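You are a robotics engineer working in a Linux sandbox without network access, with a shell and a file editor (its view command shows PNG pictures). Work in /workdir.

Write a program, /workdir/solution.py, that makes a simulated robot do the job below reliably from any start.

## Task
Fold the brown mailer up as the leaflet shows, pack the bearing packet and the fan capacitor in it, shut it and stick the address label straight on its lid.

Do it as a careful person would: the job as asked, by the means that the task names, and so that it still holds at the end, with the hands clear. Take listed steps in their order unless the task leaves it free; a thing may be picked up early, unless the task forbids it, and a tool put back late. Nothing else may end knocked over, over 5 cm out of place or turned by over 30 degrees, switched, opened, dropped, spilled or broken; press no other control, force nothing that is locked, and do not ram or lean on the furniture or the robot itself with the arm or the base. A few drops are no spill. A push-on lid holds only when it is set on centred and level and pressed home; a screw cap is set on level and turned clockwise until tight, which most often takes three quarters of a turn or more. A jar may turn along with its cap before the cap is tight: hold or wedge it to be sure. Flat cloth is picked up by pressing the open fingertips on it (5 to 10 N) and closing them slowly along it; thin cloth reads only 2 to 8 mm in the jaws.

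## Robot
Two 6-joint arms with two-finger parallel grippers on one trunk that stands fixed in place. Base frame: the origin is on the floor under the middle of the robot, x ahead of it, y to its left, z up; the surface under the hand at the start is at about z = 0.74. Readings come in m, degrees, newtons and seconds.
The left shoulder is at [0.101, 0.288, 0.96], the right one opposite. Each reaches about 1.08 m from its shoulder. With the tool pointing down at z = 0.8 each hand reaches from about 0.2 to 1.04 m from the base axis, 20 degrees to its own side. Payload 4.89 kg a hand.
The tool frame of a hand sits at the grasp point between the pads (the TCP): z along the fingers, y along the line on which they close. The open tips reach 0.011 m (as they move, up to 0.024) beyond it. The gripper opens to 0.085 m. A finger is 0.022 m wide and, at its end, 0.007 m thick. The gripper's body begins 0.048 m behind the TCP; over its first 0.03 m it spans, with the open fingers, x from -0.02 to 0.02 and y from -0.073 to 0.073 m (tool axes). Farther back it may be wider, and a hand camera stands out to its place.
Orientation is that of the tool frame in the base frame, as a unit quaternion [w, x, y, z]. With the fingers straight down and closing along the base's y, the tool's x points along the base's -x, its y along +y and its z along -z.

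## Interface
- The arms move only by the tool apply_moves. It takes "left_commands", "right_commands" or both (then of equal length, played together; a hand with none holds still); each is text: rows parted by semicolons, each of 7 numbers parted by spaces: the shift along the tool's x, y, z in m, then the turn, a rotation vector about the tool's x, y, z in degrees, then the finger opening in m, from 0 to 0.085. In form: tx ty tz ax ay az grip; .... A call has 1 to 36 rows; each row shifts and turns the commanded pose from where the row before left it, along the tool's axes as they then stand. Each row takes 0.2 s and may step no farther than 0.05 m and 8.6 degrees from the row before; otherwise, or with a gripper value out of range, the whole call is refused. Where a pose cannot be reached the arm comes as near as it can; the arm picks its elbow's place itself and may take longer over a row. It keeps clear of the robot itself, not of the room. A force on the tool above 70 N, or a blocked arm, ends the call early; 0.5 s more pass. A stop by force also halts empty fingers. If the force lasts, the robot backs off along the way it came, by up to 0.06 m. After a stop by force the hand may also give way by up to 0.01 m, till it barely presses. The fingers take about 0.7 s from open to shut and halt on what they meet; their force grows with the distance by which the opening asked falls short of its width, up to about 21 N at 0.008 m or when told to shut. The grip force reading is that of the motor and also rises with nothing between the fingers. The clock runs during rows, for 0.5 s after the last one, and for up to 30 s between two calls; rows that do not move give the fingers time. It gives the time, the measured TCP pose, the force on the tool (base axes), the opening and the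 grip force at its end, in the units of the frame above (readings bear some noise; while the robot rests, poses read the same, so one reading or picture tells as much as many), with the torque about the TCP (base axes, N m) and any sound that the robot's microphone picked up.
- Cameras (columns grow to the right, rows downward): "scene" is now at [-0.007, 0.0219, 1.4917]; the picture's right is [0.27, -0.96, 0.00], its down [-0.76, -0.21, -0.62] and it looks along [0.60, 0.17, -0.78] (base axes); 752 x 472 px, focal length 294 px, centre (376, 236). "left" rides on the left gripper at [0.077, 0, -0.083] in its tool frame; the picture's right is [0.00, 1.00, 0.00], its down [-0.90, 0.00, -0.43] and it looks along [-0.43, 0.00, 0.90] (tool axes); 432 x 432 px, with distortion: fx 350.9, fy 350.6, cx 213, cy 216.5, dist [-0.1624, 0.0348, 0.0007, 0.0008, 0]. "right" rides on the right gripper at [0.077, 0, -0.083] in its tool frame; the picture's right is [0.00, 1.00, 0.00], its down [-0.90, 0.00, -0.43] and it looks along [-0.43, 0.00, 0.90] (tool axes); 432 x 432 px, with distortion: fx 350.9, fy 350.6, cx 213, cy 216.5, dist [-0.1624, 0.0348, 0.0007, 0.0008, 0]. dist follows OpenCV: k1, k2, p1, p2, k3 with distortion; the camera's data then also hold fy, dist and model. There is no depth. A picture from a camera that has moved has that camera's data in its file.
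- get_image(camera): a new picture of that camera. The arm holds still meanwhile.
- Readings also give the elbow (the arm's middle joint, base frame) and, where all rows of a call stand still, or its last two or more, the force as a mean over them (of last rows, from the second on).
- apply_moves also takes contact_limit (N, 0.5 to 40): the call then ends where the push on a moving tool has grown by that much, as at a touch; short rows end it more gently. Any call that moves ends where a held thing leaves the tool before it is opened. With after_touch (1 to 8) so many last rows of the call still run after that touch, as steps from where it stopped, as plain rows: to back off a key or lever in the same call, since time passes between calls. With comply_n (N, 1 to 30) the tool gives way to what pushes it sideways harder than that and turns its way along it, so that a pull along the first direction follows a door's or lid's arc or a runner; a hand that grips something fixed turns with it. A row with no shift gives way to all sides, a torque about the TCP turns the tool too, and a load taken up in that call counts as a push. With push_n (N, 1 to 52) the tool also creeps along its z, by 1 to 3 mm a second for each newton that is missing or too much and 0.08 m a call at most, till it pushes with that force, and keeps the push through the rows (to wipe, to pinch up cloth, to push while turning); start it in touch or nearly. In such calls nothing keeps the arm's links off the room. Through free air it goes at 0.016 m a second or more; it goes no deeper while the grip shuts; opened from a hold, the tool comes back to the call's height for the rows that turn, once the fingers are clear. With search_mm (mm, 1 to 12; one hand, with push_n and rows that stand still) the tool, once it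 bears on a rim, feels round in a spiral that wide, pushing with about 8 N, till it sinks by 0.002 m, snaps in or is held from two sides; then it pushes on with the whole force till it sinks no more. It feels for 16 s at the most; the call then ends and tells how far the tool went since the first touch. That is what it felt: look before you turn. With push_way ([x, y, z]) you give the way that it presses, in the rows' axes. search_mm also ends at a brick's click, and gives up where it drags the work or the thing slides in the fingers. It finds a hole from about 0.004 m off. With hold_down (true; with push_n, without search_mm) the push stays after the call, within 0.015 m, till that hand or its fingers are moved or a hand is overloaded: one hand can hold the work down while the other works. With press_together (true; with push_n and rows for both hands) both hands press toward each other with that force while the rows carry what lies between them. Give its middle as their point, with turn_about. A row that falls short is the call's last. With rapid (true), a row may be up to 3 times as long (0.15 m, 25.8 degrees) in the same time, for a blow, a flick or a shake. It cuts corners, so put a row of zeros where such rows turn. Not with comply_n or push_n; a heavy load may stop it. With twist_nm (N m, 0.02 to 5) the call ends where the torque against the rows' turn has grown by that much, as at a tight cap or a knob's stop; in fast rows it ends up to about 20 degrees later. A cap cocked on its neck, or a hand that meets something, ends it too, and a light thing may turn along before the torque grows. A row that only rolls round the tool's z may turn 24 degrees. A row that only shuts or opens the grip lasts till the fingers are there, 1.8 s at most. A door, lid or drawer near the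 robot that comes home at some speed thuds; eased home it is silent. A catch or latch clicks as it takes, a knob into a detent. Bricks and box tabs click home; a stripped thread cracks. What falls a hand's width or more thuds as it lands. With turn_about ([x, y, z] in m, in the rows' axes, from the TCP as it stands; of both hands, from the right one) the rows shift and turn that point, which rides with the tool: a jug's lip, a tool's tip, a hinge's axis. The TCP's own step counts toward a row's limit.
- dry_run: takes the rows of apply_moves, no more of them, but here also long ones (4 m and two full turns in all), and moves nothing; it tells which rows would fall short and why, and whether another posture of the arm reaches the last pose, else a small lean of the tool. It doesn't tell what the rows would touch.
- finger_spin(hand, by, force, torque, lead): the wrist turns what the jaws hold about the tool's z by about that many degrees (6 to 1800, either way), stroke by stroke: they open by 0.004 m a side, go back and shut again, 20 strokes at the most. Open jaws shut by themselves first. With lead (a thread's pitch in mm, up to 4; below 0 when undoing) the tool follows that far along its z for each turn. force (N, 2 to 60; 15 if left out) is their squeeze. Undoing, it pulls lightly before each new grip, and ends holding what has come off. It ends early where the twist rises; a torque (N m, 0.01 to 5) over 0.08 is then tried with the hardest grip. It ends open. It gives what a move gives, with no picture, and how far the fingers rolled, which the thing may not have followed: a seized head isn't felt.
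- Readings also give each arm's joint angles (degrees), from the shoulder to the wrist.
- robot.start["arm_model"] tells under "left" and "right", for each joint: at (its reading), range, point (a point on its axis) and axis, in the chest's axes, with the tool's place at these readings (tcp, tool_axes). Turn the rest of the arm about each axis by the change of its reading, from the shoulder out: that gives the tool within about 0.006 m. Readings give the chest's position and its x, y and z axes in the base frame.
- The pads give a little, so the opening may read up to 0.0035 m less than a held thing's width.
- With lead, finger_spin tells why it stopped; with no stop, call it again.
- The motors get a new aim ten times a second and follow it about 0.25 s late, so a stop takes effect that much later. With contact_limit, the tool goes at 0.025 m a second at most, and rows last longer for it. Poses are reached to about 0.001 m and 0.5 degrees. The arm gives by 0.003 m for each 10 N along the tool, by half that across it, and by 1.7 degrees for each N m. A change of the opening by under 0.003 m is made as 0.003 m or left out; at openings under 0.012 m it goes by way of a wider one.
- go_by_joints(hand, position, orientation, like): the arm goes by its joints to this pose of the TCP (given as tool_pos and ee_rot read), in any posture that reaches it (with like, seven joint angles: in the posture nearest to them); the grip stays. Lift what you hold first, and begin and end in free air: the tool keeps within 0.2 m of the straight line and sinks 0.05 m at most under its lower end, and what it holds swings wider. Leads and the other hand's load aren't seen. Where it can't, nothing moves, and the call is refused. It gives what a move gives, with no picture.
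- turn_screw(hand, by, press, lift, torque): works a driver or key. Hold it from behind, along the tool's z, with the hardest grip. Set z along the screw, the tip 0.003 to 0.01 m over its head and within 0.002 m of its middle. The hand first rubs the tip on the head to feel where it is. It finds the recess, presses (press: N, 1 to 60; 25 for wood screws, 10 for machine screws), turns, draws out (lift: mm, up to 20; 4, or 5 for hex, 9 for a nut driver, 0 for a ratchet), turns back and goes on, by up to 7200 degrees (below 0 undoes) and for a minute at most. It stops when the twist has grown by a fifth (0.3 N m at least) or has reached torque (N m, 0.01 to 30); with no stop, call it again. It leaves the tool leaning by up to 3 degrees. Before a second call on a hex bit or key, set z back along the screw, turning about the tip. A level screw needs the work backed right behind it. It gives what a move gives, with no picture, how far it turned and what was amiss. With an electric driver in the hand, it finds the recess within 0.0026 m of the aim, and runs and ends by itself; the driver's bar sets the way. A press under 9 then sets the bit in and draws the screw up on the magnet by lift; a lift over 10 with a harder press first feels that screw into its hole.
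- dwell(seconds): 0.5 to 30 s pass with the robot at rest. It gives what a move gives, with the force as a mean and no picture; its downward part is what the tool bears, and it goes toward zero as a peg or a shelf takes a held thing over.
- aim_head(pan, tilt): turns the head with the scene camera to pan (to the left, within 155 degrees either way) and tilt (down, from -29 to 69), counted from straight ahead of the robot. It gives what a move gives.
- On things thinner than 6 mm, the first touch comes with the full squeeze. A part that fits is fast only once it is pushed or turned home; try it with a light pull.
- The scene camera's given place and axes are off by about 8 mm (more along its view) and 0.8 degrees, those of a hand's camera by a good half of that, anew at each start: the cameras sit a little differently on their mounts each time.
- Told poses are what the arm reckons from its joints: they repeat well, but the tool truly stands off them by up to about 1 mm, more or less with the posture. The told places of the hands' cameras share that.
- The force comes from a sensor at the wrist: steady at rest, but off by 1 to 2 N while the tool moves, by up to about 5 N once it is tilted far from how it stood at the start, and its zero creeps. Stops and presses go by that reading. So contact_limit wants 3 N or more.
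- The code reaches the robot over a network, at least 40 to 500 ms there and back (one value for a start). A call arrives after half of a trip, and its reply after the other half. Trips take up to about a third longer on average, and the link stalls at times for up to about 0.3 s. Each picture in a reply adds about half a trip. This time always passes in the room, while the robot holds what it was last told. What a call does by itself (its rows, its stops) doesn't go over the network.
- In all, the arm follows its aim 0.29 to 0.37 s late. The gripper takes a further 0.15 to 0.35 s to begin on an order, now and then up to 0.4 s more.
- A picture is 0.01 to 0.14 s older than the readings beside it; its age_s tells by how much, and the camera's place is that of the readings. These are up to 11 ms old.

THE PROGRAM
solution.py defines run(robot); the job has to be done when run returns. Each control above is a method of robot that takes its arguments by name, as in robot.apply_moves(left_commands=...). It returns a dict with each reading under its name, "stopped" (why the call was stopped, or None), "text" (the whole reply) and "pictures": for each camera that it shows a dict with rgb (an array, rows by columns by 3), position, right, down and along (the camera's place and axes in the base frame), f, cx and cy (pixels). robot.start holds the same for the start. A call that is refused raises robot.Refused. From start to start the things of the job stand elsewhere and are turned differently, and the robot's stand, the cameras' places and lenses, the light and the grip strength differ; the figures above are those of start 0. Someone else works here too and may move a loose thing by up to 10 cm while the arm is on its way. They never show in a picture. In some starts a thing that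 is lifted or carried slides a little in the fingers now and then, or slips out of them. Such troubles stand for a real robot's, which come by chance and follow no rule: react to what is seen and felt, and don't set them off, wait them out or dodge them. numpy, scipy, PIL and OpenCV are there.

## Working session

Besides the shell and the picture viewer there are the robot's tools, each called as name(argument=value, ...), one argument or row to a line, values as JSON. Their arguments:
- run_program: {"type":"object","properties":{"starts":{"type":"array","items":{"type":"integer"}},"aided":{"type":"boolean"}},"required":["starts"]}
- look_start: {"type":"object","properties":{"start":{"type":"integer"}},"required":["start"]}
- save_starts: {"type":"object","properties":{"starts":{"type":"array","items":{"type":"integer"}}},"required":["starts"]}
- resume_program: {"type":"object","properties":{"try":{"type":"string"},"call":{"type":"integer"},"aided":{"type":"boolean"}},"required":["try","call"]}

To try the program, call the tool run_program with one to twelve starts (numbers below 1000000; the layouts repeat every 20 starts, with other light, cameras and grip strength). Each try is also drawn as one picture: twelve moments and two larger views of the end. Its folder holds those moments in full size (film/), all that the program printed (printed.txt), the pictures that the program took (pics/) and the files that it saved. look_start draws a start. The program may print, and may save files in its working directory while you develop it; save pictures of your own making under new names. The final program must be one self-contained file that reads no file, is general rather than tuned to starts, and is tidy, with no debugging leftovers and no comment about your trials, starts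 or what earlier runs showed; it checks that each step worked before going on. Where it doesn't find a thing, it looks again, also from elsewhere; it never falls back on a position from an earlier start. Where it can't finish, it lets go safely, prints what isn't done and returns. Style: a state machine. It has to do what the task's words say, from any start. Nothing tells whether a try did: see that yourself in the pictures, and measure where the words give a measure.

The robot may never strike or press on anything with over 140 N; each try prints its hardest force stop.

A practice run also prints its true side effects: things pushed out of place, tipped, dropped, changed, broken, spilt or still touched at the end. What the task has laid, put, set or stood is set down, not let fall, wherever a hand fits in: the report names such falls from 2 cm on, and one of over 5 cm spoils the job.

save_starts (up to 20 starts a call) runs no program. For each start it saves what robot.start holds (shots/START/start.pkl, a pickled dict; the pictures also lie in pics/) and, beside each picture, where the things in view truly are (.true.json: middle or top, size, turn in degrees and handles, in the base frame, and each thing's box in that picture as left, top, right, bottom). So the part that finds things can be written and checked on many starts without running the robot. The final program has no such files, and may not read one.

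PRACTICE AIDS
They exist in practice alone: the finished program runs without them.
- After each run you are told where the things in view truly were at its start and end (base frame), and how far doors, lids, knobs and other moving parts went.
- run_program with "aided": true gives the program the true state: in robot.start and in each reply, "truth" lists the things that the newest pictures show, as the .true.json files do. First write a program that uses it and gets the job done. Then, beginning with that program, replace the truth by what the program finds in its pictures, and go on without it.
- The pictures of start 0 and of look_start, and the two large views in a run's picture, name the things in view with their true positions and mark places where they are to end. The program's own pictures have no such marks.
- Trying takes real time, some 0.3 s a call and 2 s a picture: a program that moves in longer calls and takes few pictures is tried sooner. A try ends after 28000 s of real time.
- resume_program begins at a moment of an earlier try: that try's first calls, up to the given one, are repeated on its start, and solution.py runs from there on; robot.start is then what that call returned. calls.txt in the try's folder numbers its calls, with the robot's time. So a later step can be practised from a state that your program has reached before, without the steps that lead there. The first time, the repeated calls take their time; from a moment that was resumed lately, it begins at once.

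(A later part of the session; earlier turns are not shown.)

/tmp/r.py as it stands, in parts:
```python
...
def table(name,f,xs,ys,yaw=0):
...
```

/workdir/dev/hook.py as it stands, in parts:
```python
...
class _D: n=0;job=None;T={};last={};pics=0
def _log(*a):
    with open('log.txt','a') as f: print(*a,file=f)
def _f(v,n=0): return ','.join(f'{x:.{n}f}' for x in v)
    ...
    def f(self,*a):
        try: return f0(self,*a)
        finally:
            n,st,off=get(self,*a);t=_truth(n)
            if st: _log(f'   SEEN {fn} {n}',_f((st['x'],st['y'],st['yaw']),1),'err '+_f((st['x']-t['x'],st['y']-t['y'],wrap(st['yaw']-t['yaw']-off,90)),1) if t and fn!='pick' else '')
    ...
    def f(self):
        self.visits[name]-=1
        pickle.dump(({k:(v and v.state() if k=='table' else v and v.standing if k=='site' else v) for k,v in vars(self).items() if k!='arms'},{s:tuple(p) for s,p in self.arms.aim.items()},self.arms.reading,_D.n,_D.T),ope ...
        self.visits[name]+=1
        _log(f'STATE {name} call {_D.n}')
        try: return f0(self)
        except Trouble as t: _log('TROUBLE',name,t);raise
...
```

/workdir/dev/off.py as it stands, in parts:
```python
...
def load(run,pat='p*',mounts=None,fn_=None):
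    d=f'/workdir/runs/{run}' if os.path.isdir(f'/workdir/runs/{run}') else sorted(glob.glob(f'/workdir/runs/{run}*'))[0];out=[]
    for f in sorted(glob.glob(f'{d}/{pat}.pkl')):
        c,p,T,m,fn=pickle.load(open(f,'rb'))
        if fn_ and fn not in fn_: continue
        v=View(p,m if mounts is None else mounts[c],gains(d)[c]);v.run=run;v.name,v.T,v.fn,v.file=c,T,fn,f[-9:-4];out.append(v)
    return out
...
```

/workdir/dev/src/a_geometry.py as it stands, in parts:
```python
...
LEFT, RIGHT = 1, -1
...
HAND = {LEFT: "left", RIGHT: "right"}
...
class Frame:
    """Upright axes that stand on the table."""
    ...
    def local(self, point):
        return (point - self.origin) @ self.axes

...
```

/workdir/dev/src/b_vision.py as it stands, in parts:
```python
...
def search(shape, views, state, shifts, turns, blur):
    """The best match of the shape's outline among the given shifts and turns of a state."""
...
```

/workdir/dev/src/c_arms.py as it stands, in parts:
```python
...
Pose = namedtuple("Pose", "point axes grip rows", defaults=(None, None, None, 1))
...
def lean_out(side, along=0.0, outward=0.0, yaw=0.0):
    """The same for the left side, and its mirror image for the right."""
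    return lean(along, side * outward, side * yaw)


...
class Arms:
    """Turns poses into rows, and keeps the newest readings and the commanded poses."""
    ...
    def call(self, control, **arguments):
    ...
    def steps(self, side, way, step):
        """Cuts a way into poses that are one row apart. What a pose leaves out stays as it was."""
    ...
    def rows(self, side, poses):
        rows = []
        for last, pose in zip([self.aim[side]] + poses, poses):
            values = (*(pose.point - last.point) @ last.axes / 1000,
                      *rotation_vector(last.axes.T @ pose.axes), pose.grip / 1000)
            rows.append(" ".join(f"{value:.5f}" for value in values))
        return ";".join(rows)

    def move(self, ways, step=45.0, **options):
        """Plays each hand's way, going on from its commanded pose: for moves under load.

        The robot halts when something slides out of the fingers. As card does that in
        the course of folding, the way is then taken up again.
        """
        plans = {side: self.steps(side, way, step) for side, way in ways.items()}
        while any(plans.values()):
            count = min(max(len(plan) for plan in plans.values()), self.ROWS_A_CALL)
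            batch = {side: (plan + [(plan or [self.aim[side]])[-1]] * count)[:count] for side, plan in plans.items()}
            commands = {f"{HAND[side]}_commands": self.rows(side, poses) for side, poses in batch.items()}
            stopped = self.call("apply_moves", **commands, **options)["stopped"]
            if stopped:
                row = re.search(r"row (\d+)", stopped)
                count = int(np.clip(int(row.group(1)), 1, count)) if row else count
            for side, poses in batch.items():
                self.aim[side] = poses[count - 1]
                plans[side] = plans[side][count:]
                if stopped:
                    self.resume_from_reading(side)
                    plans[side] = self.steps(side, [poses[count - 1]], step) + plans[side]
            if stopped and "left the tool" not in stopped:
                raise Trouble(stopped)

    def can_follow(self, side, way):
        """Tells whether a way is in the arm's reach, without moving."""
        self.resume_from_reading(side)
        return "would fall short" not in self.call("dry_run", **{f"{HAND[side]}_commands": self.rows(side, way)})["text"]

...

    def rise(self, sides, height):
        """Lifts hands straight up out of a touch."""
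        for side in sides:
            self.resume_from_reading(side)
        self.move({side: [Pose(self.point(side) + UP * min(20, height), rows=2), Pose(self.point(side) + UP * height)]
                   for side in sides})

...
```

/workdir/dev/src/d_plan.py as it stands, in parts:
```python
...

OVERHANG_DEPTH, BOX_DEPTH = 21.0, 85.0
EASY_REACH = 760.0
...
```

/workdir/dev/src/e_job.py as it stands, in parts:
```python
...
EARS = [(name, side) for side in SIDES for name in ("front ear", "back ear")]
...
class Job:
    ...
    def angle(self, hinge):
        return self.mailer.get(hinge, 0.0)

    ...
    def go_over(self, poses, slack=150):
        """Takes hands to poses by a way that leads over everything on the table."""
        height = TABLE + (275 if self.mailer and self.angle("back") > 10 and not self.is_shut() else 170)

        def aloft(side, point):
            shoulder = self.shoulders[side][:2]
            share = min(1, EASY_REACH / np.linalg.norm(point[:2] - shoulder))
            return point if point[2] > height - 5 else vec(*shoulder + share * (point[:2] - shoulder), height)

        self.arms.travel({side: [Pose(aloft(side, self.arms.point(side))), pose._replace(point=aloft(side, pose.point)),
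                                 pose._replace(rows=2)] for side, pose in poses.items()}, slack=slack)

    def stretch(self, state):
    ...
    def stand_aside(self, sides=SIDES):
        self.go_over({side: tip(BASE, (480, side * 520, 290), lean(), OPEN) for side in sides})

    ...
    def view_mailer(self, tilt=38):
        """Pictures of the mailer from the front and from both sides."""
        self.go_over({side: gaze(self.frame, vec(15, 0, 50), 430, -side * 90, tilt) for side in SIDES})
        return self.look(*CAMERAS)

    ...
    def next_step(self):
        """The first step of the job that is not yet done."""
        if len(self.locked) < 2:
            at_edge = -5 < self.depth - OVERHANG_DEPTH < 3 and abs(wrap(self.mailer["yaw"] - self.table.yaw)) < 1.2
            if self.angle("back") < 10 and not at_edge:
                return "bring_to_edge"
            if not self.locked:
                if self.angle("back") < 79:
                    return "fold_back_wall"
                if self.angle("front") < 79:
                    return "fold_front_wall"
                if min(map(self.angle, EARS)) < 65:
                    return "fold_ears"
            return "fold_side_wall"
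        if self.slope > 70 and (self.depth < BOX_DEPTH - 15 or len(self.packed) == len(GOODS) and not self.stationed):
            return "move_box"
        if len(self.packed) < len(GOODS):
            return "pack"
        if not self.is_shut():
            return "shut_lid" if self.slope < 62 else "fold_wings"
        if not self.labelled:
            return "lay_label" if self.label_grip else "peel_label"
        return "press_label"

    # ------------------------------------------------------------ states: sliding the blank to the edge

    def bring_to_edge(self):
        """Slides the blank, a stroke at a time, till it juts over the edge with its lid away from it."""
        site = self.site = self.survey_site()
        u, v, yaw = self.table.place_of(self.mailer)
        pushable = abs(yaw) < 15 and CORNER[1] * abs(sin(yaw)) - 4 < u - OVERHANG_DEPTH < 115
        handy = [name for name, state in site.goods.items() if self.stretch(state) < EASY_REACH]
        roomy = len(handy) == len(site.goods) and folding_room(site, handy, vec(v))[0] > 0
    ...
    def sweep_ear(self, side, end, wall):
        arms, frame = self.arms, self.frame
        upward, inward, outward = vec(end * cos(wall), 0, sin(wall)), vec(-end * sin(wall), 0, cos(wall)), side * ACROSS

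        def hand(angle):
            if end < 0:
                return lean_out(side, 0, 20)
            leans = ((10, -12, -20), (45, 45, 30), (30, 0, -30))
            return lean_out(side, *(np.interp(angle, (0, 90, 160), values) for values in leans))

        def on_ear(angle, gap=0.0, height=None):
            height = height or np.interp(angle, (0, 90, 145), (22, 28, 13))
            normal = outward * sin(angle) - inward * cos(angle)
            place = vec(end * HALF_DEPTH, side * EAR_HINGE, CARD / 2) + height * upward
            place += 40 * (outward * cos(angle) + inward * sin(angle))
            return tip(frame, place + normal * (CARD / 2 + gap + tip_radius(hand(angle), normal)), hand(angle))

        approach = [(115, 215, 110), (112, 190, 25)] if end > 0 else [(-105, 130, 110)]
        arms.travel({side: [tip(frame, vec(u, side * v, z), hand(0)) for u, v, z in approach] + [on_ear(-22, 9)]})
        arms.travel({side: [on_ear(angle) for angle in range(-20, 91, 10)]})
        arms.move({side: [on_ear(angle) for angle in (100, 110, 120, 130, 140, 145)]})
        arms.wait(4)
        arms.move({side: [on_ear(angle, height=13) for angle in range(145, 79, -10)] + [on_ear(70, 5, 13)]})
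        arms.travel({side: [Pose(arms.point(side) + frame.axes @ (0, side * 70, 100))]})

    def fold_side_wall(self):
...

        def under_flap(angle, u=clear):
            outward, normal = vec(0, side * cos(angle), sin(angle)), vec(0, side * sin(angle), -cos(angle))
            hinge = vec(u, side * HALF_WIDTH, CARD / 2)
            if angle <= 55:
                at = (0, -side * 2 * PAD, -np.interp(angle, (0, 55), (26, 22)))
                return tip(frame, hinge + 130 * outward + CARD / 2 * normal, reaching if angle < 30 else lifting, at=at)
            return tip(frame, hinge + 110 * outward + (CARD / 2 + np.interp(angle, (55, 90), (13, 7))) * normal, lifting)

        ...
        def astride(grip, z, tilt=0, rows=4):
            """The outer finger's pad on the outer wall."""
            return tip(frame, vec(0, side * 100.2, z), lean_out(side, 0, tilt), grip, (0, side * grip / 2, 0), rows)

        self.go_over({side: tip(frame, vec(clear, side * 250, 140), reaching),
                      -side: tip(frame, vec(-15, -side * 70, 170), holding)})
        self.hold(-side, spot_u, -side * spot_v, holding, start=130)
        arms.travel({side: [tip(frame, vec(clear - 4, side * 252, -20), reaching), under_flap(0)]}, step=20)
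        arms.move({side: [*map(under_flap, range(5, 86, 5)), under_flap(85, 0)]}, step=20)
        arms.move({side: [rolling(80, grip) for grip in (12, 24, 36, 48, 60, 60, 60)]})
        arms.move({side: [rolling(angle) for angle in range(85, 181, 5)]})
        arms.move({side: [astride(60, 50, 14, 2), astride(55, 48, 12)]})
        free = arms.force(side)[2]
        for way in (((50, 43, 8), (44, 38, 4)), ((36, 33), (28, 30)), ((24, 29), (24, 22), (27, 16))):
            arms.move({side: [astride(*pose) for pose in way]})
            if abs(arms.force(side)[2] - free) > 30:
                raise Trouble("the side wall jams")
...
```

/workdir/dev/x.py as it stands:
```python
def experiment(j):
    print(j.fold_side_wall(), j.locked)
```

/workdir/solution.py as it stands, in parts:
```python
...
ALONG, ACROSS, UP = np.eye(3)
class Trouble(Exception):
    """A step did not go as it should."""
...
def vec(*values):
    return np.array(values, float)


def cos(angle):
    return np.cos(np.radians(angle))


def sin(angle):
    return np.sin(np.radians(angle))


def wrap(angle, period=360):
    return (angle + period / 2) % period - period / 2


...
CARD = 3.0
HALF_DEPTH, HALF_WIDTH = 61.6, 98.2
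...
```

```bash
cd /workdir; sed -n '/^STATE fold_side_wall call 192/,/^STATE fold_side_wall call 216/p' runs/073_start22/log.txt | grep -v " pic " | head -13 | sed 's/fold_side_wall//; s/STOP stopped in//;s/the held thing.*|/|/' | cut -c1-200; echo;  sed -n '/^STATE fold_side_wall/,$p' runs/054_start2/log.txt | grep -v " pic " | head -10 | sed 's/fold_side_wall//; s/STOP stopped in//;s/the held thing.*|/|/' | cut -c1-200 | tail -5; echo; sed -n '/^STATE fold_back_wall/,/^STATE fold_front/p' runs/073_start26/log.txt | grep -v " pic " | sed 's/fold_back_wall//' | grep -E 'mailer@|SHORT' | cut -c1-190
```

```text
STATE  call 192
#193 [410] :1267 l:-51.4,250.6,141.1 F=-0,-0,-0 r:-14.6,-69.7,170.0 F=0,0,0
#194 [411] hold:1123 r:2.0,-29.9,17.9 F=0,-0,0
#195 [413] hold:1124 r:1.8,-29.9,5.4 F=1,0,2
#196 [415] hold:1125 r:2.2,-30.0,5.0 F=-3,-3,29
#197 [418] :1270 l:-56.0,225.1,-29.0 F=-0,-0,1 r:2.2,-29.9,5.0 F=-3,-3,29
#198 [420] :1271 l:-52.7,210.9,34.8 F=-1,0,0 r:2.3,-29.8,5.0 F=-3,-3,29 SHORT left hand out of reach, approached as far as the arm can: row 7 (row 7: the arm would meet the robot's body; short by 0.00
#199 [422] :1272 l:-52.8,214.3,32.3 F=-1,-1,-0 w=24.0 r:2.3,-29.8,5.0 F=-3,-3,29 SHORT left hand out of reach, approached as far as the arm can: row 2 (row 2: the arm would meet the robot's body; shor
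#200 [427] :1273 l:-55.3,160.6,4.9 F=-1,1,4 w=61.6 r:2.5,-29.9,5.0 F=-2,-3,28 | Lo=-0 Lt=139
#201 [429] :1274 l:-56.2,152.2,-3.1 F=-0,-1,6 w=58.4 r:2.5,-29.9,5.0 F=-3,-3,28 | eLB=96 Lt=154 eLF=96 Li=7
#202 [432] :1277 l:-56.4,157.1,-16.0 F=-0,-2,9 w=48.3 r:2.5,-29.8,5.0 F=-2,-3,29 | eLB=101 Lt=158 eLF=101 Li=9
#203 [436] :1277 l:-56.1,164.0,-23.1 F=-2,-5,17 w=33.3 r:2.1,-29.6,6.3 F=-3,-3,32 | eLB=109 Lt=155 eLF=110 Li=21 mailer@370,18,3,-89,5
#204 [444] :1277 l:-55.6,166.6,-33.4 F=1,9,30 w=32.8 r:0.5,-29.4,10.7 F=-8,-2,32 | eRB=82 Li=26 mailer@369,18,8,-89,20

#175 [395] :1237 l:-56.6,224.9,-28.8 F=-1,3,-1 r:2.8,-29.7,4.5 F=-4,-3,31
#176 [400] :1238 l:-0.4,117.2,107.1 F=-0,2,-1 r:2.9,-29.6,4.5 F=-4,-3,31 | eLB=88 Lo=80 Lt=5 Li=4 eLF=88
#177 [403] :1239 l:-0.4,138.2,93.5 F=-1,2,-1 w=60.5 r:2.9,-29.6,4.5 F=-4,-3,30 | Lo=83
#178 [408] :1240 l:-1.0,81.6,61.1 F=1,-0,2 w=60.7 r:3.0,-29.6,4.5 F=-4,-3,30 | eLB=90 Lo=90 Lt=74 Li=13 eLF=90
#179 [410] :1241 l:-1.7,73.7,51.1 F=-1,-1,2 w=55.2 r:3.0,-29.5,4.6 F=-3,-2,30 | Lt=88

#93 [158] :1155 l:185.4,180.1,29.5 F=-2,5,2 r:-93.8,-39.5,-23.3 F=-1,-0,1 | mailer@369,130,8,-90,19
#95 [164] :1157 l:184.7,107.8,30.2 F=-2,6,2 r:-96.6,-41.7,99.7 F=0,-1,-1 | mailer@369,130,7,-90,17
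#96 [168] hold:1123 l:184.7,107.9,30.2 F=-2,6,1 r:10.6,-60.1,19.7 F=-0,-0,0 | wL=2 mailer@367,129,6,-91,15
#97 [169] hold:1124 l:184.6,107.8,30.1 F=-2,6,1 r:10.6,-59.8,11.3 F=2,-1,9 | wL=7 B=5 lid=2 mailer@368,129,5,-91,10
#98 [171] hold:1125 l:184.5,107.7,30.1 F=-3,6,2 r:11.3,-59.9,7.3 F=-1,-4,28 | wL=18 B=14 lid=7 mailer@368,129,1,-91,0
#104 [191] :1166 l:-13.3,106.6,115.5 F=-0,5,2 r:-5.2,-149.9,7.4 F=-4,-0,29 | wL=12 lid=6 mailer@364,129,2,-89,0
```

```bash
cd /workdir; cat > dev/reach.py <<'E'
def _collect(robot, x, y, what):
    poses = {LEFT: [], RIGHT: []}
    class Fake(Arms):
        def move(s, ways, step=45, **o):
            fr = [f for f in traceback.extract_stack() if f.name.startswith(('fold_', 'sweep', 'move_box', 'bend', 'guide', 'press_l', 'shut', 'lay_', 'look_'))][-1]
            for side, way in ways.items():
                P = s.steps(side, way, 30)
                poses[side] += [(f'{fr.name[:10]}:{fr.lineno}', p) for p in P]
                s.aim[side] = P[-1]
        def point(s, side): return s.aim[side].point if hasattr(s, 'aim') else Arms.point(s, side)
        def resume_from_reading(s, side): pass
        def force(s, side): return np.zeros(3)
        def width(s, side): return 9.0
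        def wait(s, t): pass
        def touch(s, side, pose, force=4): s.move({side: [pose]}); return True
    class J(Job):
        def check_fold(s, a): s.view_mailer(); s.mailer.update(a)
        def look(s, *c): return []
        def confirm_mailer(s): pass
        def has_clicked(s, side): s.locked.add(side); return True
    k = J(robot); k.arms = Fake(robot); k.table = Frame(x - OVERHANG_DEPTH, y); k.mailer = dict(x=x, y=y, yaw=0.0)
    k.view_mailer(); poses = {LEFT: [], RIGHT: []}
    for name in ('fold_back_wall', 'fold_front_wall', 'fold_ears', 'fold_ears', 'fold_side_wall', 'fold_side_wall', 'move_box'):
        getattr(Job, name).__closure__ and [c.cell_contents for c in getattr(Job, name).__closure__ if callable(c.cell_contents)][0](k)
    return {s: [(l, p) for l, p in P if p.point[0] < x + 40 and re.search(what, l)] for s, P in poses.items()}
def reach(j, xs, ys, what='.'):
    j.stand_aside(); R = j.arms.robot
    for x in xs:
        for y in ys:
            bad = {}
            for side, P in _collect(R, x, y, what).items():
                j.arms.resume_from_reading(side)
                for i in range(0, len(P), 30):
                    B = P[i:i + 30]
                    try: t = R.dry_run(**{f'{HAND[side]}_commands': j.arms.rows(side, [p for _, p in B])})['text']
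                    except R.Refused as e: t = ''; print('refused', str(e)[:80])
                    _log(x, y, side, t)
                    for m in re.finditer(r'rows? (\d+)(?: to (\d+))?[^;]*?short by ([\d.]+) m', t):
                        l, p = B[int(m.group(1)) - 1]; key = HAND[side][0] + ' ' + l
                        bad[key] = max(bad.get(key, 0), round(1000 * float(m.group(3))))
            print(x, y, ' | '.join(f'{k} {v}' for k, v in bad.items()))
E
cat dev/reach.py > dev/x.py; echo "def experiment(j): reach(j,[355],[20,130])" >> dev/x.py; dev/mk runs/073_start26/state_0000_survey.pk dev/x.py; grep -h -A3 -m2 "would fall short" runs/*/log.txt runs/*/printed.txt | cut -c1-500 | head -5
```

```text
right hand would fall short: row 1 (row 1: the arm would meet the robot's body; short by 0.047 m and 0.0 degrees; no clear posture reaches the last pose from here; it does with the tool turned by [0.0, 30.0, 2.0] degrees about the base axes)
right hand would fall short: row 1 (row 1: the arm would meet the robot's body; short by 0.054 m and 0.0 degrees; another posture of the arm reaches the last pose)
--
right hand would fall short: row 3 (row 3: the arm would meet the robot's body; short by 0.225 m and 0.0 degrees; no clear posture reaches the last pose from here)
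--
```

resume_program(
  try="073_start26",
  call=1,
  aided=true,
)

```text
start 26: the program crashed; ended at 5 s after 1 calls; force stops 0; side effects: none; picture: runs/074_start26/film.png
truly, at the start (base frame, m): brown mailer middle [0.563, 0.084, 0.741], turned -29.0 degrees; bearing packet middle [0.451, 0.319, 0.749], turned -131.0 degrees; brown mailer inside top [0.565, 0.088, 0.743], turned -29.0 degrees; fan capacitor middle [0.552, 0.485, 0.749], turned 167.0 degrees; address label middle [0.51, -0.286, 0.81], turned -82.0 degrees; brown mailer right front ear middle [0.626, -0.055, 0.741], turned to -0.0 degrees (shut 90.0, open 0.0); label feeder middle [0.565, -0.278, 0.792], turned -82.0 degrees; brown mailer right inner wall middle [0.737, -0.013, 0.741], turned to 0.0 degrees (shut 90.0, open 0.0); brown mailer right wall top middle [0.707, 0.004, 0.741], turned to 0.0 degrees (shut 90.0, open 0.0); brown mailer right outer wall middle [0.677, 0.021, 0.741], turned to 0.0 degrees (shut 90.0, open 0.0); brown mailer front wall middle [0.518, 0.003, 0.741], turned to 0.0 degrees (shut 90.0, open 0.0); brown mailer right back ear middle [0.715, 0.105, 0.741], turned to 0.0 degrees (shut 90.0, open 0.0); brown mailer left lid wing middle [0.557, 0.3, 0.741], turned to 0.0 degrees (shut 90.0, open 0.0); brown mailer tuck flap middle [0.695, 0.322, 0.741], turned to -0.0 degrees (shut 90.0, open 0.0); brown mailer back wall middle [0.608, 0.166, 0.741], turned to -0.0 degrees (shut 90.0, open 0.0); brown mailer left front ear middle [0.412, 0.063, 0.741], turned to -0.0 degrees (shut 90.0, open 0.0)
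truly, at the end (base frame, m): brown mailer middle [0.563, 0.084, 0.741], turned -29.0 degrees; bearing packet middle [0.451, 0.319, 0.749], turned -131.0 degrees; brown mailer inside top [0.565, 0.088, 0.743], turned -29.0 degrees; fan capacitor middle [0.552, 0.485, 0.749], turned 167.0 degrees; address label middle [0.51, -0.286, 0.81], turned -82.0 degrees; label feeder middle [0.565, -0.278, 0.792], turned -82.0 degrees; brown mailer left lid wing middle [0.557, 0.3, 0.741], turned to 0.0 degrees (shut 90.0, open 0.0); brown mailer tuck flap middle [0.695, 0.322, 0.741], turned to -0.0 degrees (shut 90.0, open 0.0); brown mailer left back ear middle [0.501, 0.224, 0.741], turned to 0.0 degrees (shut 90.0, open 0.0); brown mailer lid middle [0.653, 0.245, 0.741], turned to -0.0 degrees (shut 90.0, open 0.0)
truly, parts that move: brown mailer right front ear turns from 90 (shut) to 0 (open) degrees: -0 at the start, -0 to -0 on the way, -0 at the end; brown mailer right inner wall turns from 90 (shut) to 0 (open) degrees: 0 at the start, 0 to 0 on the way, 0 at the end; brown mailer right wall top turns from 90 (shut) to 0 (open) degrees: 0 at the start, 0 to 0 on the way, 0 at the end; brown mailer right outer wall turns from 90 (shut) to 0 (open) degrees: 0 at the start, 0 to 0 on the way, 0 at the end; brown mailer front wall turns from 90 (shut) to 0 (open) degrees: 0 at the start, 0 to 0 on the way, 0 at the end; brown mailer right back ear turns from 90 (shut) to 0 (open) degrees: 0 at the start, 0 to 0 on the way, 0 at the end; brown mailer left lid wing turns from 90 (shut) to 0 (open) degrees: 0 at the start, 0 to 0 on the way, 0 at the end; brown mailer tuck flap turns from 90 (shut) to 0 (open) degrees: -0 at the start, -0 to -0 on the way, -0 at the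 end
Traceback (most recent call last):
  File "solution.py", line 1772, in run
    return experiment(j)
  File "solution.py", line 1816, in experiment
    def experiment(j): reach(j,[355],[20,130])
                       ~~~~~^^^^^^^^^^^^^^^^^^
  File "solution.py", line 1805, in reach
    for side, P in _collect(R, x, y, what).items():
                   ~~~~~~~~^^^^^^^^^^^^^^^
  File "solution.py", line 1796, in _collect
    k.view_mailer(); poses = {LEFT: [], RIGHT: []}
    ~~~~~~~~~~~~~^^
  File "solution.py", line 901, in view_mailer
    self.go_over({side: gaze(self.frame, vec(15, 0, 50), 430, -side * 90, tilt) for side in SIDES})
    ~~~~~~~~~~~~^^^^^^^^^^^^^^^^^^^^^^^^^^^^^^^^^^^^^^^^^^^^^^^^^^^^^^^^^^^^^^^^^^^^^^^^^^^^^^^^^^^
  File "solution.py", line 883, in go_over
    self.arms.travel({side: [Pose(aloft(side, self.arms.point(side))), pose._replace(point=aloft(side, pose.point)),
    ~~~~~~~~~~~~~~~~^^^^^^^^^^^^^^^^^^^^^^^^^^^^^^^^^^^^^^^^^^^^^^^^^^^^^^^^^^^^^^^^^^^^^^^^^^^^^^^^^^^^^^^^^^^^^^^^
  File "solution.py", line 594, in travel
    self.move(ways, step)
    ~~~~~~~~~^^^^^^^^^^^^
  File "solution.py", line 1779, in move
    fr = [f for f in traceback.extract_stack() if f.name.startswith(('fold_', 'sweep', 'move_box', 'bend', 'guide', 'press_l', 'shut', 'lay_', 'look_'))][-1]
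         ~~~~~~~~~~~~~~~~~~~~~~~~~~~~~~~~~~~~~~~~~~~~~~~~~~~~~~~~~~~~~~~~~~~~~~~~~~~~~~~~~~~~~~~~~~~~~~~~~~~~~~~~~~~~~~~~~~~~~~~~~~~~~~~~~~~~~~~~~~~~~~~~^^^^
IndexError: list index out of range
```

```bash
cd /workdir; sed -i "s/f.name.startswith(('fold_',/f.name.startswith(('view_', 'fold_',/" dev/reach.py; cat dev/reach.py > dev/x.py; echo "def experiment(j): reach(j,[355],[20,130])" >> dev/x.py; dev/mk runs/073_start26/state_0000_survey.pk dev/x.py; mkdir -p /tmp/w; cd /tmp/w; python3 - <<'E'
import pickle,glob
exec(open('/workdir/solution.py').read())
class R: start=pickle.load(open(glob.glob('/workdir/shots/6/start.pkl')[0],'rb'))
P=_collect(R,355,20,'.');print({s:len(p) for s,p in P.items()}, Counter(l for l,_ in P[1]))
E
```

```text
{1: 504, -1: 590} Counter({'view_maile:901': 97, 'fold_ears:1203': 33, 'fold_side_:1277': 28, 'fold_back_:1170': 27, 'fold_side_:1267': 27, 'fold_side_:1271': 20, 'fold_side_:1273': 20, 'move_box:1312': 20, 'fold_front:1186': 17, 'sweep_ear:1230': 17, 'sweep_ear:1233': 17, 'fold_back_:1167': 16, 'fold_front:1188': 16, 'fold_ears:1205': 15, 'fold_side_:1269': 15, 'move_box:1320': 14, 'sweep_ear:1231': 12, 'fold_side_:1289': 12, 'sweep_ear:1229': 10, 'sweep_ear:1234': 10, 'fold_side_:1270': 7, 'fold_side_:1272': 7, 'fold_back_:1168': 6, 'fold_ears:1208': 6, 'fold_side_:1274': 6, 'fold_back_:1166': 5, 'fold_front:1195': 5, 'move_box:1315': 5, 'fold_back_:1153': 4, 'fold_side_:1283': 4, 'fold_side_:1284': 4, 'move_box:1314': 2})
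```

resume_program(
  try="073_start26",
  call=1,
  aided=true,
)

```text
start 26: the program ran to its end; ended at 20 s after 75 calls; force stops 0; side effects: none; picture: runs/075_start26/film.png
truly, at the start (base frame, m): brown mailer middle [0.563, 0.084, 0.741], turned -29.0 degrees; bearing packet middle [0.451, 0.319, 0.749], turned -131.0 degrees; brown mailer inside top [0.565, 0.088, 0.743], turned -29.0 degrees; fan capacitor middle [0.552, 0.485, 0.749], turned 167.0 degrees; address label middle [0.51, -0.286, 0.81], turned -82.0 degrees; brown mailer right front ear middle [0.626, -0.055, 0.741], turned to -0.0 degrees (shut 90.0, open 0.0); label feeder middle [0.565, -0.278, 0.792], turned -82.0 degrees; brown mailer right inner wall middle [0.737, -0.013, 0.741], turned to 0.0 degrees (shut 90.0, open 0.0); brown mailer right wall top middle [0.707, 0.004, 0.741], turned to 0.0 degrees (shut 90.0, open 0.0); brown mailer right outer wall middle [0.677, 0.021, 0.741], turned to 0.0 degrees (shut 90.0, open 0.0); brown mailer front wall middle [0.518, 0.003, 0.741], turned to 0.0 degrees (shut 90.0, open 0.0); brown mailer right back ear middle [0.715, 0.105, 0.741], turned to 0.0 degrees (shut 90.0, open 0.0); brown mailer left lid wing middle [0.557, 0.3, 0.741], turned to 0.0 degrees (shut 90.0, open 0.0); brown mailer tuck flap middle [0.695, 0.322, 0.741], turned to -0.0 degrees (shut 90.0, open 0.0); brown mailer back wall middle [0.608, 0.166, 0.741], turned to -0.0 degrees (shut 90.0, open 0.0); brown mailer left front ear middle [0.412, 0.063, 0.741], turned to -0.0 degrees (shut 90.0, open 0.0)
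truly, at the end (base frame, m): brown mailer middle [0.563, 0.084, 0.741], turned -29.0 degrees; bearing packet middle [0.451, 0.319, 0.749], turned -131.0 degrees; brown mailer inside top [0.565, 0.088, 0.743], turned -29.0 degrees; fan capacitor middle [0.552, 0.485, 0.749], turned 167.0 degrees; address label middle [0.51, -0.286, 0.81], turned -82.0 degrees; label feeder middle [0.565, -0.278, 0.792], turned -82.0 degrees; brown mailer left lid wing middle [0.557, 0.3, 0.741], turned to 0.0 degrees (shut 90.0, open 0.0); brown mailer tuck flap middle [0.695, 0.322, 0.741], turned to -0.0 degrees (shut 90.0, open 0.0); brown mailer left back ear middle [0.501, 0.224, 0.741], turned to 0.0 degrees (shut 90.0, open 0.0); brown mailer lid middle [0.653, 0.245, 0.741], turned to -0.0 degrees (shut 90.0, open 0.0)
truly, parts that move: brown mailer right front ear turns from 90 (shut) to 0 (open) degrees: -0 at the start, -0 to -0 on the way, -0 at the end; brown mailer right inner wall turns from 90 (shut) to 0 (open) degrees: 0 at the start, 0 to 0 on the way, 0 at the end; brown mailer right wall top turns from 90 (shut) to 0 (open) degrees: 0 at the start, 0 to 0 on the way, 0 at the end; brown mailer right outer wall turns from 90 (shut) to 0 (open) degrees: 0 at the start, 0 to 0 on the way, 0 at the end; brown mailer front wall turns from 90 (shut) to 0 (open) degrees: 0 at the start, 0 to 0 on the way, 0 at the end; brown mailer right back ear turns from 90 (shut) to 0 (open) degrees: 0 at the start, 0 to 0 on the way, 0 at the end; brown mailer left lid wing turns from 90 (shut) to 0 (open) degrees: 0 at the start, 0 to 0 on the way, 0 at the end; brown mailer tuck flap turns from 90 (shut) to 0 (open) degrees: -0 at the start, -0 to -0 on the way, -0 at the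 end
355 20 
355 130
```

```bash
cd /workdir; grep -c . runs/075_start26/log.txt; grep -v "every row" runs/075_start26/log.txt | cut -c1-420 | head -12
```

```text
75
#1 [5] stand_aside:891 l:480.1,520.0,290.0 F=-1,0,0 w=85.0 r:480.2,-520.0,289.5 F=0,0,0 w=85.0 | mailer@563,84,1,-29,0 packet@451,319,9,-131,0 capacitor@552,485,9,167,0 feeder@565,-278,52,-82,0 label@510,-286,70,-82,0
355 20 1 left hand would fall short: row 26 (row 26: the arm would meet the robot's body; short by 0.015 m and 0.0 degrees; another posture of the arm reaches the last pose)
355 20 1 left hand would fall short: row 18, 19, 20, 21, 22, 23, 24, 25 (row 18: the arm would meet the robot's body; short by 0.007 m and 6.0 degrees; another posture of the arm reaches the last pose)
355 20 -1 right hand would fall short: row 24, 25, 26, 27, 28, 29 (row 24: the arm would meet the robot's body; short by 0.005 m and 5.0 degrees; another posture of the arm reaches the last pose)
355 130 1 left hand would fall short: row 21, 22, 23, 24, 25, 26, 27, 28, 29, 30 (row 21: the arm would meet the robot's body; short by 0.014 m and 0.0 degrees; another posture of the arm reaches the last pose)
355 130 1 left hand would fall short: row 1, 2, 3, 4, 5 (row 1: the arm would meet the robot's body; short by 0.042 m and 2.0 degrees; another posture of the arm reaches the last pose)
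355 130 1 left hand would fall short: row 5, 6, 7, 8, 9, 10, 11, 12, 13, 14, 15, 16, 17, 18 (row 5: the arm would meet the robot's body; short by 0.008 m and 4.0 degrees; another posture of the arm reaches the last pose)
355 130 1 left hand would fall short: row 21, 22, 23, 24, 25, 26, 27, 28, 29, 30 (row 21: the arm would meet the robot's body; short by 0.004 m and 0.0 degrees; another posture of the arm reaches the last pose)
```

```bash
cd /workdir; python3 - <<'E'
s=open('dev/reach.py').read()
s=s[:s.index('def reach(')]+'''def reach(j, xs, ys, what='.'):
    j.stand_aside(); R = j.arms.robot
    for y in ys:
        bad = {}
        for x in xs:
            for side, P in _collect(R, x, y, what).items():
                j.arms.resume_from_reading(side)
                for i in range(0, len(P), 34):
                    B = P[i:i + 34]
                    try: t = R.dry_run(**{f'{HAND[side]}_commands': j.arms.rows(side, [p for _, p in B])})['text']
                    except R.Refused as e: t = ''; print('refused', str(e)[:80])
                    m = re.search(r'short: row ([\\d, ]+)', t)
                    for k in (m.group(1).split(',') if m else ()):
                        l, p = B[int(k) - 1]; key = HAND[side][0] + ' ' + l
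                        bad[key] = max(bad.get(key, 0), x); _log(x, y, key, _f(Frame(x, y).local(p.point)), t[-150:])
        print(y, ' | '.join(f'{k} {v}' for k, v in sorted(bad.items())))
'''
s=s.replace("p.point[0] < x + 40","p.point[0] < x + 15")
open('dev/reach.py','w').write(s)
E
cat dev/reach.py > dev/x.py; echo "def experiment(j): reach(j,[385,370,355,340],[-110,-40,20,80,130,190])" >> dev/x.py; dev/mk runs/073_start26/state_0000_survey.pk dev/x.py
```

```text
(no output)
```

resume_program(
  try="073_start26",
  call=1,
  aided=true,
)

```text
start 26: the program ran to its end; ended at 142 s after 673 calls; force stops 0; side effects: none; picture: runs/076_start26/film.png
truly, at the start (base frame, m): brown mailer middle [0.563, 0.084, 0.741], turned -29.0 degrees; bearing packet middle [0.451, 0.319, 0.749], turned -131.0 degrees; brown mailer inside top [0.565, 0.088, 0.743], turned -29.0 degrees; fan capacitor middle [0.552, 0.485, 0.749], turned 167.0 degrees; address label middle [0.51, -0.286, 0.81], turned -82.0 degrees; brown mailer right front ear middle [0.626, -0.055, 0.741], turned to -0.0 degrees (shut 90.0, open 0.0); label feeder middle [0.565, -0.278, 0.792], turned -82.0 degrees; brown mailer right inner wall middle [0.737, -0.013, 0.741], turned to 0.0 degrees (shut 90.0, open 0.0); brown mailer right wall top middle [0.707, 0.004, 0.741], turned to 0.0 degrees (shut 90.0, open 0.0); brown mailer right outer wall middle [0.677, 0.021, 0.741], turned to 0.0 degrees (shut 90.0, open 0.0); brown mailer front wall middle [0.518, 0.003, 0.741], turned to 0.0 degrees (shut 90.0, open 0.0); brown mailer right back ear middle [0.715, 0.105, 0.741], turned to 0.0 degrees (shut 90.0, open 0.0); brown mailer left lid wing middle [0.557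, 0.3, 0.741], turned to 0.0 degrees (shut 90.0, open 0.0); brown mailer tuck flap middle [0.695, 0.322, 0.741], turned to -0.0 degrees (shut 90.0, open 0.0); brown mailer back wall middle [0.608, 0.166, 0.741], turned to -0.0 degrees (shut 90.0, open 0.0); brown mailer left front ear middle [0.412, 0.063, 0.741], turned to -0.0 degrees (shut 90.0, open 0.0)
truly, at the end (base frame, m): brown mailer middle [0.563, 0.084, 0.741], turned -29.0 degrees; bearing packet middle [0.451, 0.319, 0.749], turned -131.0 degrees; brown mailer inside top [0.565, 0.088, 0.743], turned -29.0 degrees; fan capacitor middle [0.552, 0.485, 0.749], turned 167.0 degrees; address label middle [0.51, -0.286, 0.81], turned -82.0 degrees; label feeder middle [0.565, -0.278, 0.792], turned -82.0 degrees; brown mailer left lid wing middle [0.557, 0.3, 0.741], turned to 0.0 degrees (shut 90.0, open 0.0); brown mailer tuck flap middle [0.695, 0.322, 0.741], turned to -0.0 degrees (shut 90.0, open 0.0); brown mailer left back ear middle [0.501, 0.224, 0.741], turned to 0.0 degrees (shut 90.0, open 0.0); brown mailer lid middle [0.653, 0.245, 0.741], turned to -0.0 degrees (shut 90.0, open 0.0)
truly, parts that move: brown mailer right front ear turns from 90 (shut) to 0 (open) degrees: -0 at the start, -0 to -0 on the way, -0 at the end; brown mailer right inner wall turns from 90 (shut) to 0 (open) degrees: 0 at the start, 0 to 0 on the way, 0 at the end; brown mailer right wall top turns from 90 (shut) to 0 (open) degrees: 0 at the start, 0 to 0 on the way, 0 at the end; brown mailer right outer wall turns from 90 (shut) to 0 (open) degrees: 0 at the start, 0 to 0 on the way, 0 at the end; brown mailer front wall turns from 90 (shut) to 0 (open) degrees: 0 at the start, 0 to 0 on the way, 0 at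 the end; brown mailer right back ear turns from 90 (shut) to 0 (open) degrees: 0 at the start, 0 to 0 on the way, 0 at the end; brown mailer left lid wing turns from 90 (shut) to 0 (open) degrees: 0 at the start, 0 to 0 on the way, 0 at the end; brown mailer tuck flap turns from 90 (shut) to 0 (open) degrees: -0 at the start, -0 to -0 on the way, -0 at the end
-110 r fold_back_:1155 340 | r fold_back_:1157 340 | r fold_back_:1158 355 | r fold_back_:1160 355 | r fold_back_:1161 340 | r fold_back_:1172 340 | r fold_front:1187 340 | r fold_front:1189 340 | r fold_front:1190 340 | r fold_side_:1271 355 | r fold_side_:1272 340 | r sweep_ear:1229 385 | r sweep_ear:1230 385 | r sweep_ear:1231 340 | r sweep_ear:1233 340 | r sweep_ear:1234 340
-40 l fold_side_:1271 355 | r fold_back_:1155 340 | r fold_back_:1157 340 | r fold_front:1187 340 | r fold_side_:1270 340 | r fold_side_:1271 370 | r sweep_ear:1229 370 | r sweep_ear:1230 370
20 l fold_side_:1270 340 | l fold_side_:1271 370 | l sweep_ear:1229 355 | l sweep_ear:1230 340 | r fold_back_:1155 340 | r fold_back_:1157 340 | r fold_front:1187 340 | r fold_side_:1270 340 | r fold_side_:1271 370
80 l fold_side_:1270 340 | l fold_side_:1271 355 | l sweep_ear:1229 385 | l sweep_ear:1230 385 | r fold_back_:1155 340 | r fold_back_:1157 340 | r fold_front:1187 340 | r fold_side_:1271 340
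130 l fold_front:1188 340 | l fold_front:1195 340 | l fold_side_:1271 355 | l sweep_ear:1229 385 | l sweep_ear:1230 385 | l sweep_ear:1231 340 | l sweep_ear:1233 340 | l sweep_ear:1234 340 | r fold_back_:1155 340 | r fold_back_:1157 340 | r fold_front:1187 340
190 l fold_front:1188 355 | l fold_front:1195 355 | l fold_side_:1271 355 | l sweep_ear:1229 385 | l sweep_ear:1230 385 | l sweep_ear:1231 355 | l sweep_ear:1233 355 | l sweep_ear:1234 355 | r fold_back_:1155 340 | r fold_back_:1157 340 | r fold_front:1187 340
```

```bash
cd /workdir; for d in runs/073*; do echo -n "$d: "; sed -n '/^STATE fold_back_wall/,/^STATE move_box/p' $d/log.txt | grep -B0 -E "SEEN agree" | head -6 | sed 's/.*depth=//; s/ y=[-0-9]* yaw=/ /; s/ err.*//' | tr '\n' '|'; sed -n '1,/^STATE fold_back_wall/p' $d/log.txt | grep "SEEN agree" | tail -1 | sed 's/.*depth=/ from /; s/ err.*//'; done; sed -n '/^STATE fold_back_wall/,/^STATE fold_front/p' runs/073_start22/log.txt | grep -v " pic " | sed 's/fold_back_wall//' | grep -E 'mailer@|SHORT' | cut -c1-150 | tail -3;  grep -B3 -A3 "TROUBLE" runs/073_start29/log.txt | cut -c1-230
```

```text
runs/073_start22: 14.5 0.3|--|16.7 0.8|--|17.1 0.8|--| from 18.1 y=19 yaw=0.3
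runs/073_start26: 11.0 0.7|--|12.5 1.0|--|12.6 1.0|--| from 17.1 y=130 yaw=-0.2
runs/073_start28: 16.1 -0.2|--|18.2 0.2|--|18.8 0.2|--| from 18.6 y=61 yaw=-0.1
runs/073_start29: 15.5 -0.4|--|17.6 0.1|--|18.4 0.1|--| from 19.2 y=-60 yaw=-0.4
runs/073_start38: 14.6 -0.1|--|16.7 0.2|--|17.2 0.2|--| from 18.0 y=20 yaw=0.0
runs/073_start39: 14.4 0.0|--|16.2 0.4|--|16.8 0.4|--| from 18.2 y=209 yaw=-0.1
#292 [742] view_mailer:901 l:-188.4,149.4,306.0 F=-0,-0,-1 w=85.0 r:55.9,-88.5,311.4 F=0,1,0 w=85.0 SHORT right hand out of reach, approached as far a
#298 [756] view_mailer:901 l:-216.4,191.8,304.8 F=-1,-0,-0 w=85.0 r:93.7,-50.9,307.5 F=-0,1,0 w=85.0 SHORT right hand out of reach, approached as far 
#304 [771] view_mailer:901 l:-216.0,188.7,303.0 F=-1,-1,-0 w=85.0 r:93.6,-55.1,308.4 F=0,0,-0 w=85.0 SHORT right hand out of reach, approached as far 
#233 [498] pick:1406 l:32.4,304.0,40.0 F=-0,1,-0 w=75.9 | packet@661,302,9,16,0
#234 [500] pick:1407 l:32.8,304.1,21.1 F=-0,1,2 w=76.6 STOP stopped in row 7 (left hand): the force on the tool changed by as much
   SEEN pick bearing packet 671.8,240.0,19.2 
TROUBLE pack stopped in row 7 (left hand): the force on the tool changed by as much as was asked; the commanded pose now lies on the row's line, as far along as the tool got
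#235 [502] loosen:850 l:31.9,303.8,24.3 F=-0,2,-1 w=85.0 r:-157.9,-454.8,290.0 F=-0,-0,0 w=85.0
#236 [504] loosen:851 l:32.1,303.9,53.9 F=0,2,-0 w=85.0 r:-158.0,-454.6,320.2 F=-0,0,-0 w=85.0
#237 [508] stand_aside:891 l:-155.6,586.4,289.8 F=-0,0,0 w=85.0 r:-156.5,-455.0,289.8 F=-1,0,0 w=85.0
```

```bash
cd /workdir; grep -h "^ *\(left\|right\) hand out of reach" runs/073_start22/texts.txt | sed -n '1p;3p;8p' | cut -c1-520; grep -A4 "^#198 " runs/073_start22/texts.txt | cut -c1-330 | tail -3; cat runs/0[5-7]*/log.txt | grep SHORT | awk '{print $3}' | sed 's/:.*//' | sort | uniq -c
```

```text
left hand out of reach, approached as far as the arm can: row 7 (row 7: the arm would meet the robot's body; short by 0.004 m and 3.0 degrees)
left hand out of reach, approached as far as the arm can: row 7 (row 7: the arm would meet the robot's body; short by 0.005 m and 4.0 degrees)
left_tool_pos: [0.3167, 0.2419, 0.7947]
left_ee_rot: [-0.023, 0.004, 0.954, -0.3]
left_contact_force: [-0.9, 0.2, 0.2]
      4 fold_side_wall
      8 look_closely
      2 look_for_label
      7 loosen
      5 sweep_ear
      6 view_mailer
```

```bash
cd /workdir; python3 - <<'E'
p='dev/src/c_arms.py';s=open(p).read()
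a=s.index('    def move(self, ways');b=s.index('    def can_follow')
s=s[:a]+'''    def move(self, ways, step=45.0, slack=6.0, **options):
        """Plays each hand's way, going on from its commanded pose: for moves under load.

        The robot halts when something slides out of the fingers, as card does in the course
        of folding, and at a row that is out of reach. Unless the hand is then more than
        `slack` short of that row, the way is taken up again.
        """
        plans = {side: self.steps(side, way, step) for side, way in ways.items()}
        while any(plans.values()):
            count = min(max(len(plan) for plan in plans.values()), self.ROWS_A_CALL)
            batch = {side: (plan + [(plan or [self.aim[side]])[-1]] * count)[:count] for side, plan in plans.items()}
            commands = {f"{HAND[side]}_commands": self.rows(side, poses) for side, poses in batch.items()}
            reply = self.call("apply_moves", **commands, **options)
            stopped, short = reply["stopped"] or "", "".join(re.findall(".*hand out of reach.*", reply["text"]))
            row = re.search(r"row (\\d+)", stopped + short)
            count = int(np.clip(int(row.group(1)), 1, count)) if row else count
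            last = {side: poses[count - 1] for side, poses in batch.items()}
            for side in batch:
                self.aim[side] = last[side]
                plans[side] = plans[side][count:]
                if stopped or f"{HAND[side]} hand out" in short:
                    self.resume_from_reading(side)
                    plans[side] = self.steps(side, ([] if short else [last[side]]) + plans[side], step)
            if stopped and "left the tool" not in stopped:
                raise Trouble(stopped)
            if short:
                self.check_places(last, slack)

    def check_places(self, poses, slack):
        for side, pose in poses.items():
            if np.linalg.norm(self.point(side) - pose.point) > slack:
                raise Trouble(f"the {HAND[side]} hand did not reach its place")

'''+s[b:]
a=s.index('        self.move(ways, step)\n        for side in ways:');b=s.index('    def rise(')
s=s[:a]+'''        self.move(ways, step, slack)
        self.check_places({side: self.aim[side] for side in ways}, slack)

'''+s[b:]
s=s.replace('''        self.move({side: [Pose(self.point(side) + UP * min(20, height), rows=2), Pose(self.point(side) + UP * height)]
                   for side in sides})''','''        self.move({side: [Pose(self.point(side) + UP * min(20, height), rows=2), Pose(self.point(side) + UP * height)]
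                   for side in sides}, slack=30)''')
open(p,'w').write(s)
p='dev/src/e_job.py';s=open(p).read()
s=s.replace('''pose._replace(rows=2)] for side, pose in poses.items()}, slack=slack)
''','''pose._replace(rows=2)] for side, pose in poses.items()}, slack=150)
        self.arms.check_places(poses, slack)
''')
a=s.index('        if len(self.locked) < 2:\n            at_edge');b=s.index('        if self.slope > 70 and')
s=s[:a]+'''        if len(self.locked) < 2:
            return self.next_fold()
'''+s[b:]
s=s.replace('''    # ------------------------------------------------------------ states: sliding the blank''','''    def next_fold(self):
        """The next step toward the tray. A wall that later folds build on is bent again only if it has sunk far."""
        off, skew = self.depth - OVERHANG_DEPTH, abs(wrap(self.mailer["yaw"] - self.table.yaw))
        if self.angle("back") < 10 and not (-5 < off < 3 and skew < 1.2):
            return "bring_to_edge"
        if not (-16 < off < 12 and skew < 5):
            raise Trouble("the half folded mailer has left its place at the edge")
        if not self.locked:
            if self.angle("back") < (79 if self.angle("front") < 30 else 60):
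                return "fold_back_wall"
            if self.angle("front") < (79 if max(map(self.angle, EARS)) < 30 else 60):
                return "fold_front_wall"
            if min(map(self.angle, EARS)) < 65:
                return "fold_ears"
        return "fold_side_wall"

    # ------------------------------------------------------------ states: sliding the blank''',1)
s=s.replace('''            if end < 0:
                return lean_out(side, 0, 20)
            leans = ((10, -12, -20), (45, 45, 30), (30, 0, -30))
''','''            leans = ((10, -12, -20), (45, 45, 30), (30, 0, -30)) if end > 0 else ((8, 0, 0), (20, 20, 20), (-55, 0, 0))
''')
s=s.replace("else [(-105, 130, 110)]","else [(-98, 130, 110)]")
s=s.replace('''        def under_flap(angle, u=clear):
            outward, normal = vec(0, side * cos(angle), sin(angle)), vec(0, side * sin(angle), -cos(angle))
            hinge = vec(u, side * HALF_WIDTH, CARD / 2)''','''        def under_flap(angle):
            outward, normal = vec(0, side * cos(angle), sin(angle)), vec(0, side * sin(angle), -cos(angle))
            hinge = vec(np.interp(angle, (15, 85), (clear, 0)), side * HALF_WIDTH, CARD / 2)''')
s=s.replace("reaching if angle < 30 else lifting, at=at)","reaching if angle < 50 else lifting, at=at)")
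s=s.replace("[*map(under_flap, range(5, 86, 5)), under_flap(85, 0)]","[under_flap(angle) for angle in range(5, 86, 5)]")
open(p,'w').write(s)
p='dev/src/d_plan.py';s=open(p).read()
s=s.replace("OVERHANG_DEPTH, BOX_DEPTH = 21.0, 85.0","OVERHANG_DEPTH, BOX_DEPTH = 23.0, 85.0")
open(p,'w').write(s)
E
sed -i 's/def move(s, ways, step=45, \*\*o)/def move(s, ways, step=45, slack=6, **o)/' dev/reach.py
cat dev/reach.py > dev/x.py; echo "def experiment(j): reach(j,[370,355,340],[-110,-40,20,80,130,190],'sweep|side_')" >> dev/x.py; dev/mk runs/073_start26/state_0000_survey.pk dev/x.py; grep -n "arms.travel({side: \[tip(frame, vec(u, side\|on_ear(angle) for angle in range(-20\|under_flap(0)\|under_flap(angle) for" solution.py | cut -c1-60
```

```text
1241:        arms.travel({side: [tip(frame, vec(u, side * v,
1242:        arms.travel({side: [on_ear(angle) for angle in 
1282:        arms.travel({side: [tip(frame, vec(clear - 4, s
1283:        arms.move({side: [under_flap(angle) for angle i
```

resume_program(
  try="073_start26",
  call=1,
  aided=true,
)

```text
start 26: the program ran to its end; ended at 50 s after 217 calls; force stops 0; side effects: none; picture: runs/077_start26/film.png
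truly, at the start (base frame, m): brown mailer middle [0.563, 0.084, 0.741], turned -29.0 degrees; bearing packet middle [0.451, 0.319, 0.749], turned -131.0 degrees; brown mailer inside top [0.565, 0.088, 0.743], turned -29.0 degrees; fan capacitor middle [0.552, 0.485, 0.749], turned 167.0 degrees; address label middle [0.51, -0.286, 0.81], turned -82.0 degrees; brown mailer right front ear middle [0.626, -0.055, 0.741], turned to -0.0 degrees (shut 90.0, open 0.0); label feeder middle [0.565, -0.278, 0.792], turned -82.0 degrees; brown mailer right inner wall middle [0.737, -0.013, 0.741], turned to 0.0 degrees (shut 90.0, open 0.0); brown mailer right wall top middle [0.707, 0.004, 0.741], turned to 0.0 degrees (shut 90.0, open 0.0); brown mailer right outer wall middle [0.677, 0.021, 0.741], turned to 0.0 degrees (shut 90.0, open 0.0); brown mailer front wall middle [0.518, 0.003, 0.741], turned to 0.0 degrees (shut 90.0, open 0.0); brown mailer right back ear middle [0.715, 0.105, 0.741], turned to 0.0 degrees (shut 90.0, open 0.0); brown mailer left lid wing middle [0.557, 0.3, 0.741], turned to 0.0 degrees (shut 90.0, open 0.0); brown mailer tuck flap middle [0.695, 0.322, 0.741], turned to -0.0 degrees (shut 90.0, open 0.0); brown mailer back wall middle [0.608, 0.166, 0.741], turned to -0.0 degrees (shut 90.0, open 0.0); brown mailer left front ear middle [0.412, 0.063, 0.741], turned to -0.0 degrees (shut 90.0, open 0.0)
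truly, at the end (base frame, m): brown mailer middle [0.563, 0.084, 0.741], turned -29.0 degrees; bearing packet middle [0.451, 0.319, 0.749], turned -131.0 degrees; brown mailer inside top [0.565, 0.088, 0.743], turned -29.0 degrees; fan capacitor middle [0.552, 0.485, 0.749], turned 167.0 degrees; address label middle [0.51, -0.286, 0.81], turned -82.0 degrees; label feeder middle [0.565, -0.278, 0.792], turned -82.0 degrees; brown mailer left lid wing middle [0.557, 0.3, 0.741], turned to 0.0 degrees (shut 90.0, open 0.0); brown mailer tuck flap middle [0.695, 0.322, 0.741], turned to -0.0 degrees (shut 90.0, open 0.0); brown mailer left back ear middle [0.501, 0.224, 0.741], turned to 0.0 degrees (shut 90.0, open 0.0); brown mailer lid middle [0.653, 0.245, 0.741], turned to -0.0 degrees (shut 90.0, open 0.0)
truly, parts that move: brown mailer right front ear turns from 90 (shut) to 0 (open) degrees: -0 at the start, -0 to -0 on the way, -0 at the end; brown mailer right inner wall turns from 90 (shut) to 0 (open) degrees: 0 at the start, 0 to 0 on the way, 0 at the end; brown mailer right wall top turns from 90 (shut) to 0 (open) degrees: 0 at the start, 0 to 0 on the way, 0 at the end; brown mailer right outer wall turns from 90 (shut) to 0 (open) degrees: 0 at the start, 0 to 0 on the way, 0 at the end; brown mailer front wall turns from 90 (shut) to 0 (open) degrees: 0 at the start, 0 to 0 on the way, 0 at the end; brown mailer right back ear turns from 90 (shut) to 0 (open) degrees: 0 at the start, 0 to 0 on the way, 0 at the end; brown mailer left lid wing turns from 90 (shut) to 0 (open) degrees: 0 at the start, 0 to 0 on the way, 0 at the end; brown mailer tuck flap turns from 90 (shut) to 0 (open) degrees: -0 at the start, -0 to -0 on the way, -0 at the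 end
-110 r sweep_ear:1241 370 | r sweep_ear:1242 355 | r sweep_ear:1243 340 | r sweep_ear:1245 340
-40 r fold_side_:1282 340 | r fold_side_:1283 340
20 l fold_side_:1282 340 | l fold_side_:1283 340 | r fold_side_:1282 340
80 l fold_side_:1282 340 | l sweep_ear:1241 355 | l sweep_ear:1242 340
130 l sweep_ear:1241 370 | l sweep_ear:1242 355 | l sweep_ear:1243 340 | l sweep_ear:1245 340 | l sweep_ear:1246 340
190 l sweep_ear:1241 370 | l sweep_ear:1242 370 | l sweep_ear:1243 340 | l sweep_ear:1245 340 | l sweep_ear:1246 340
```

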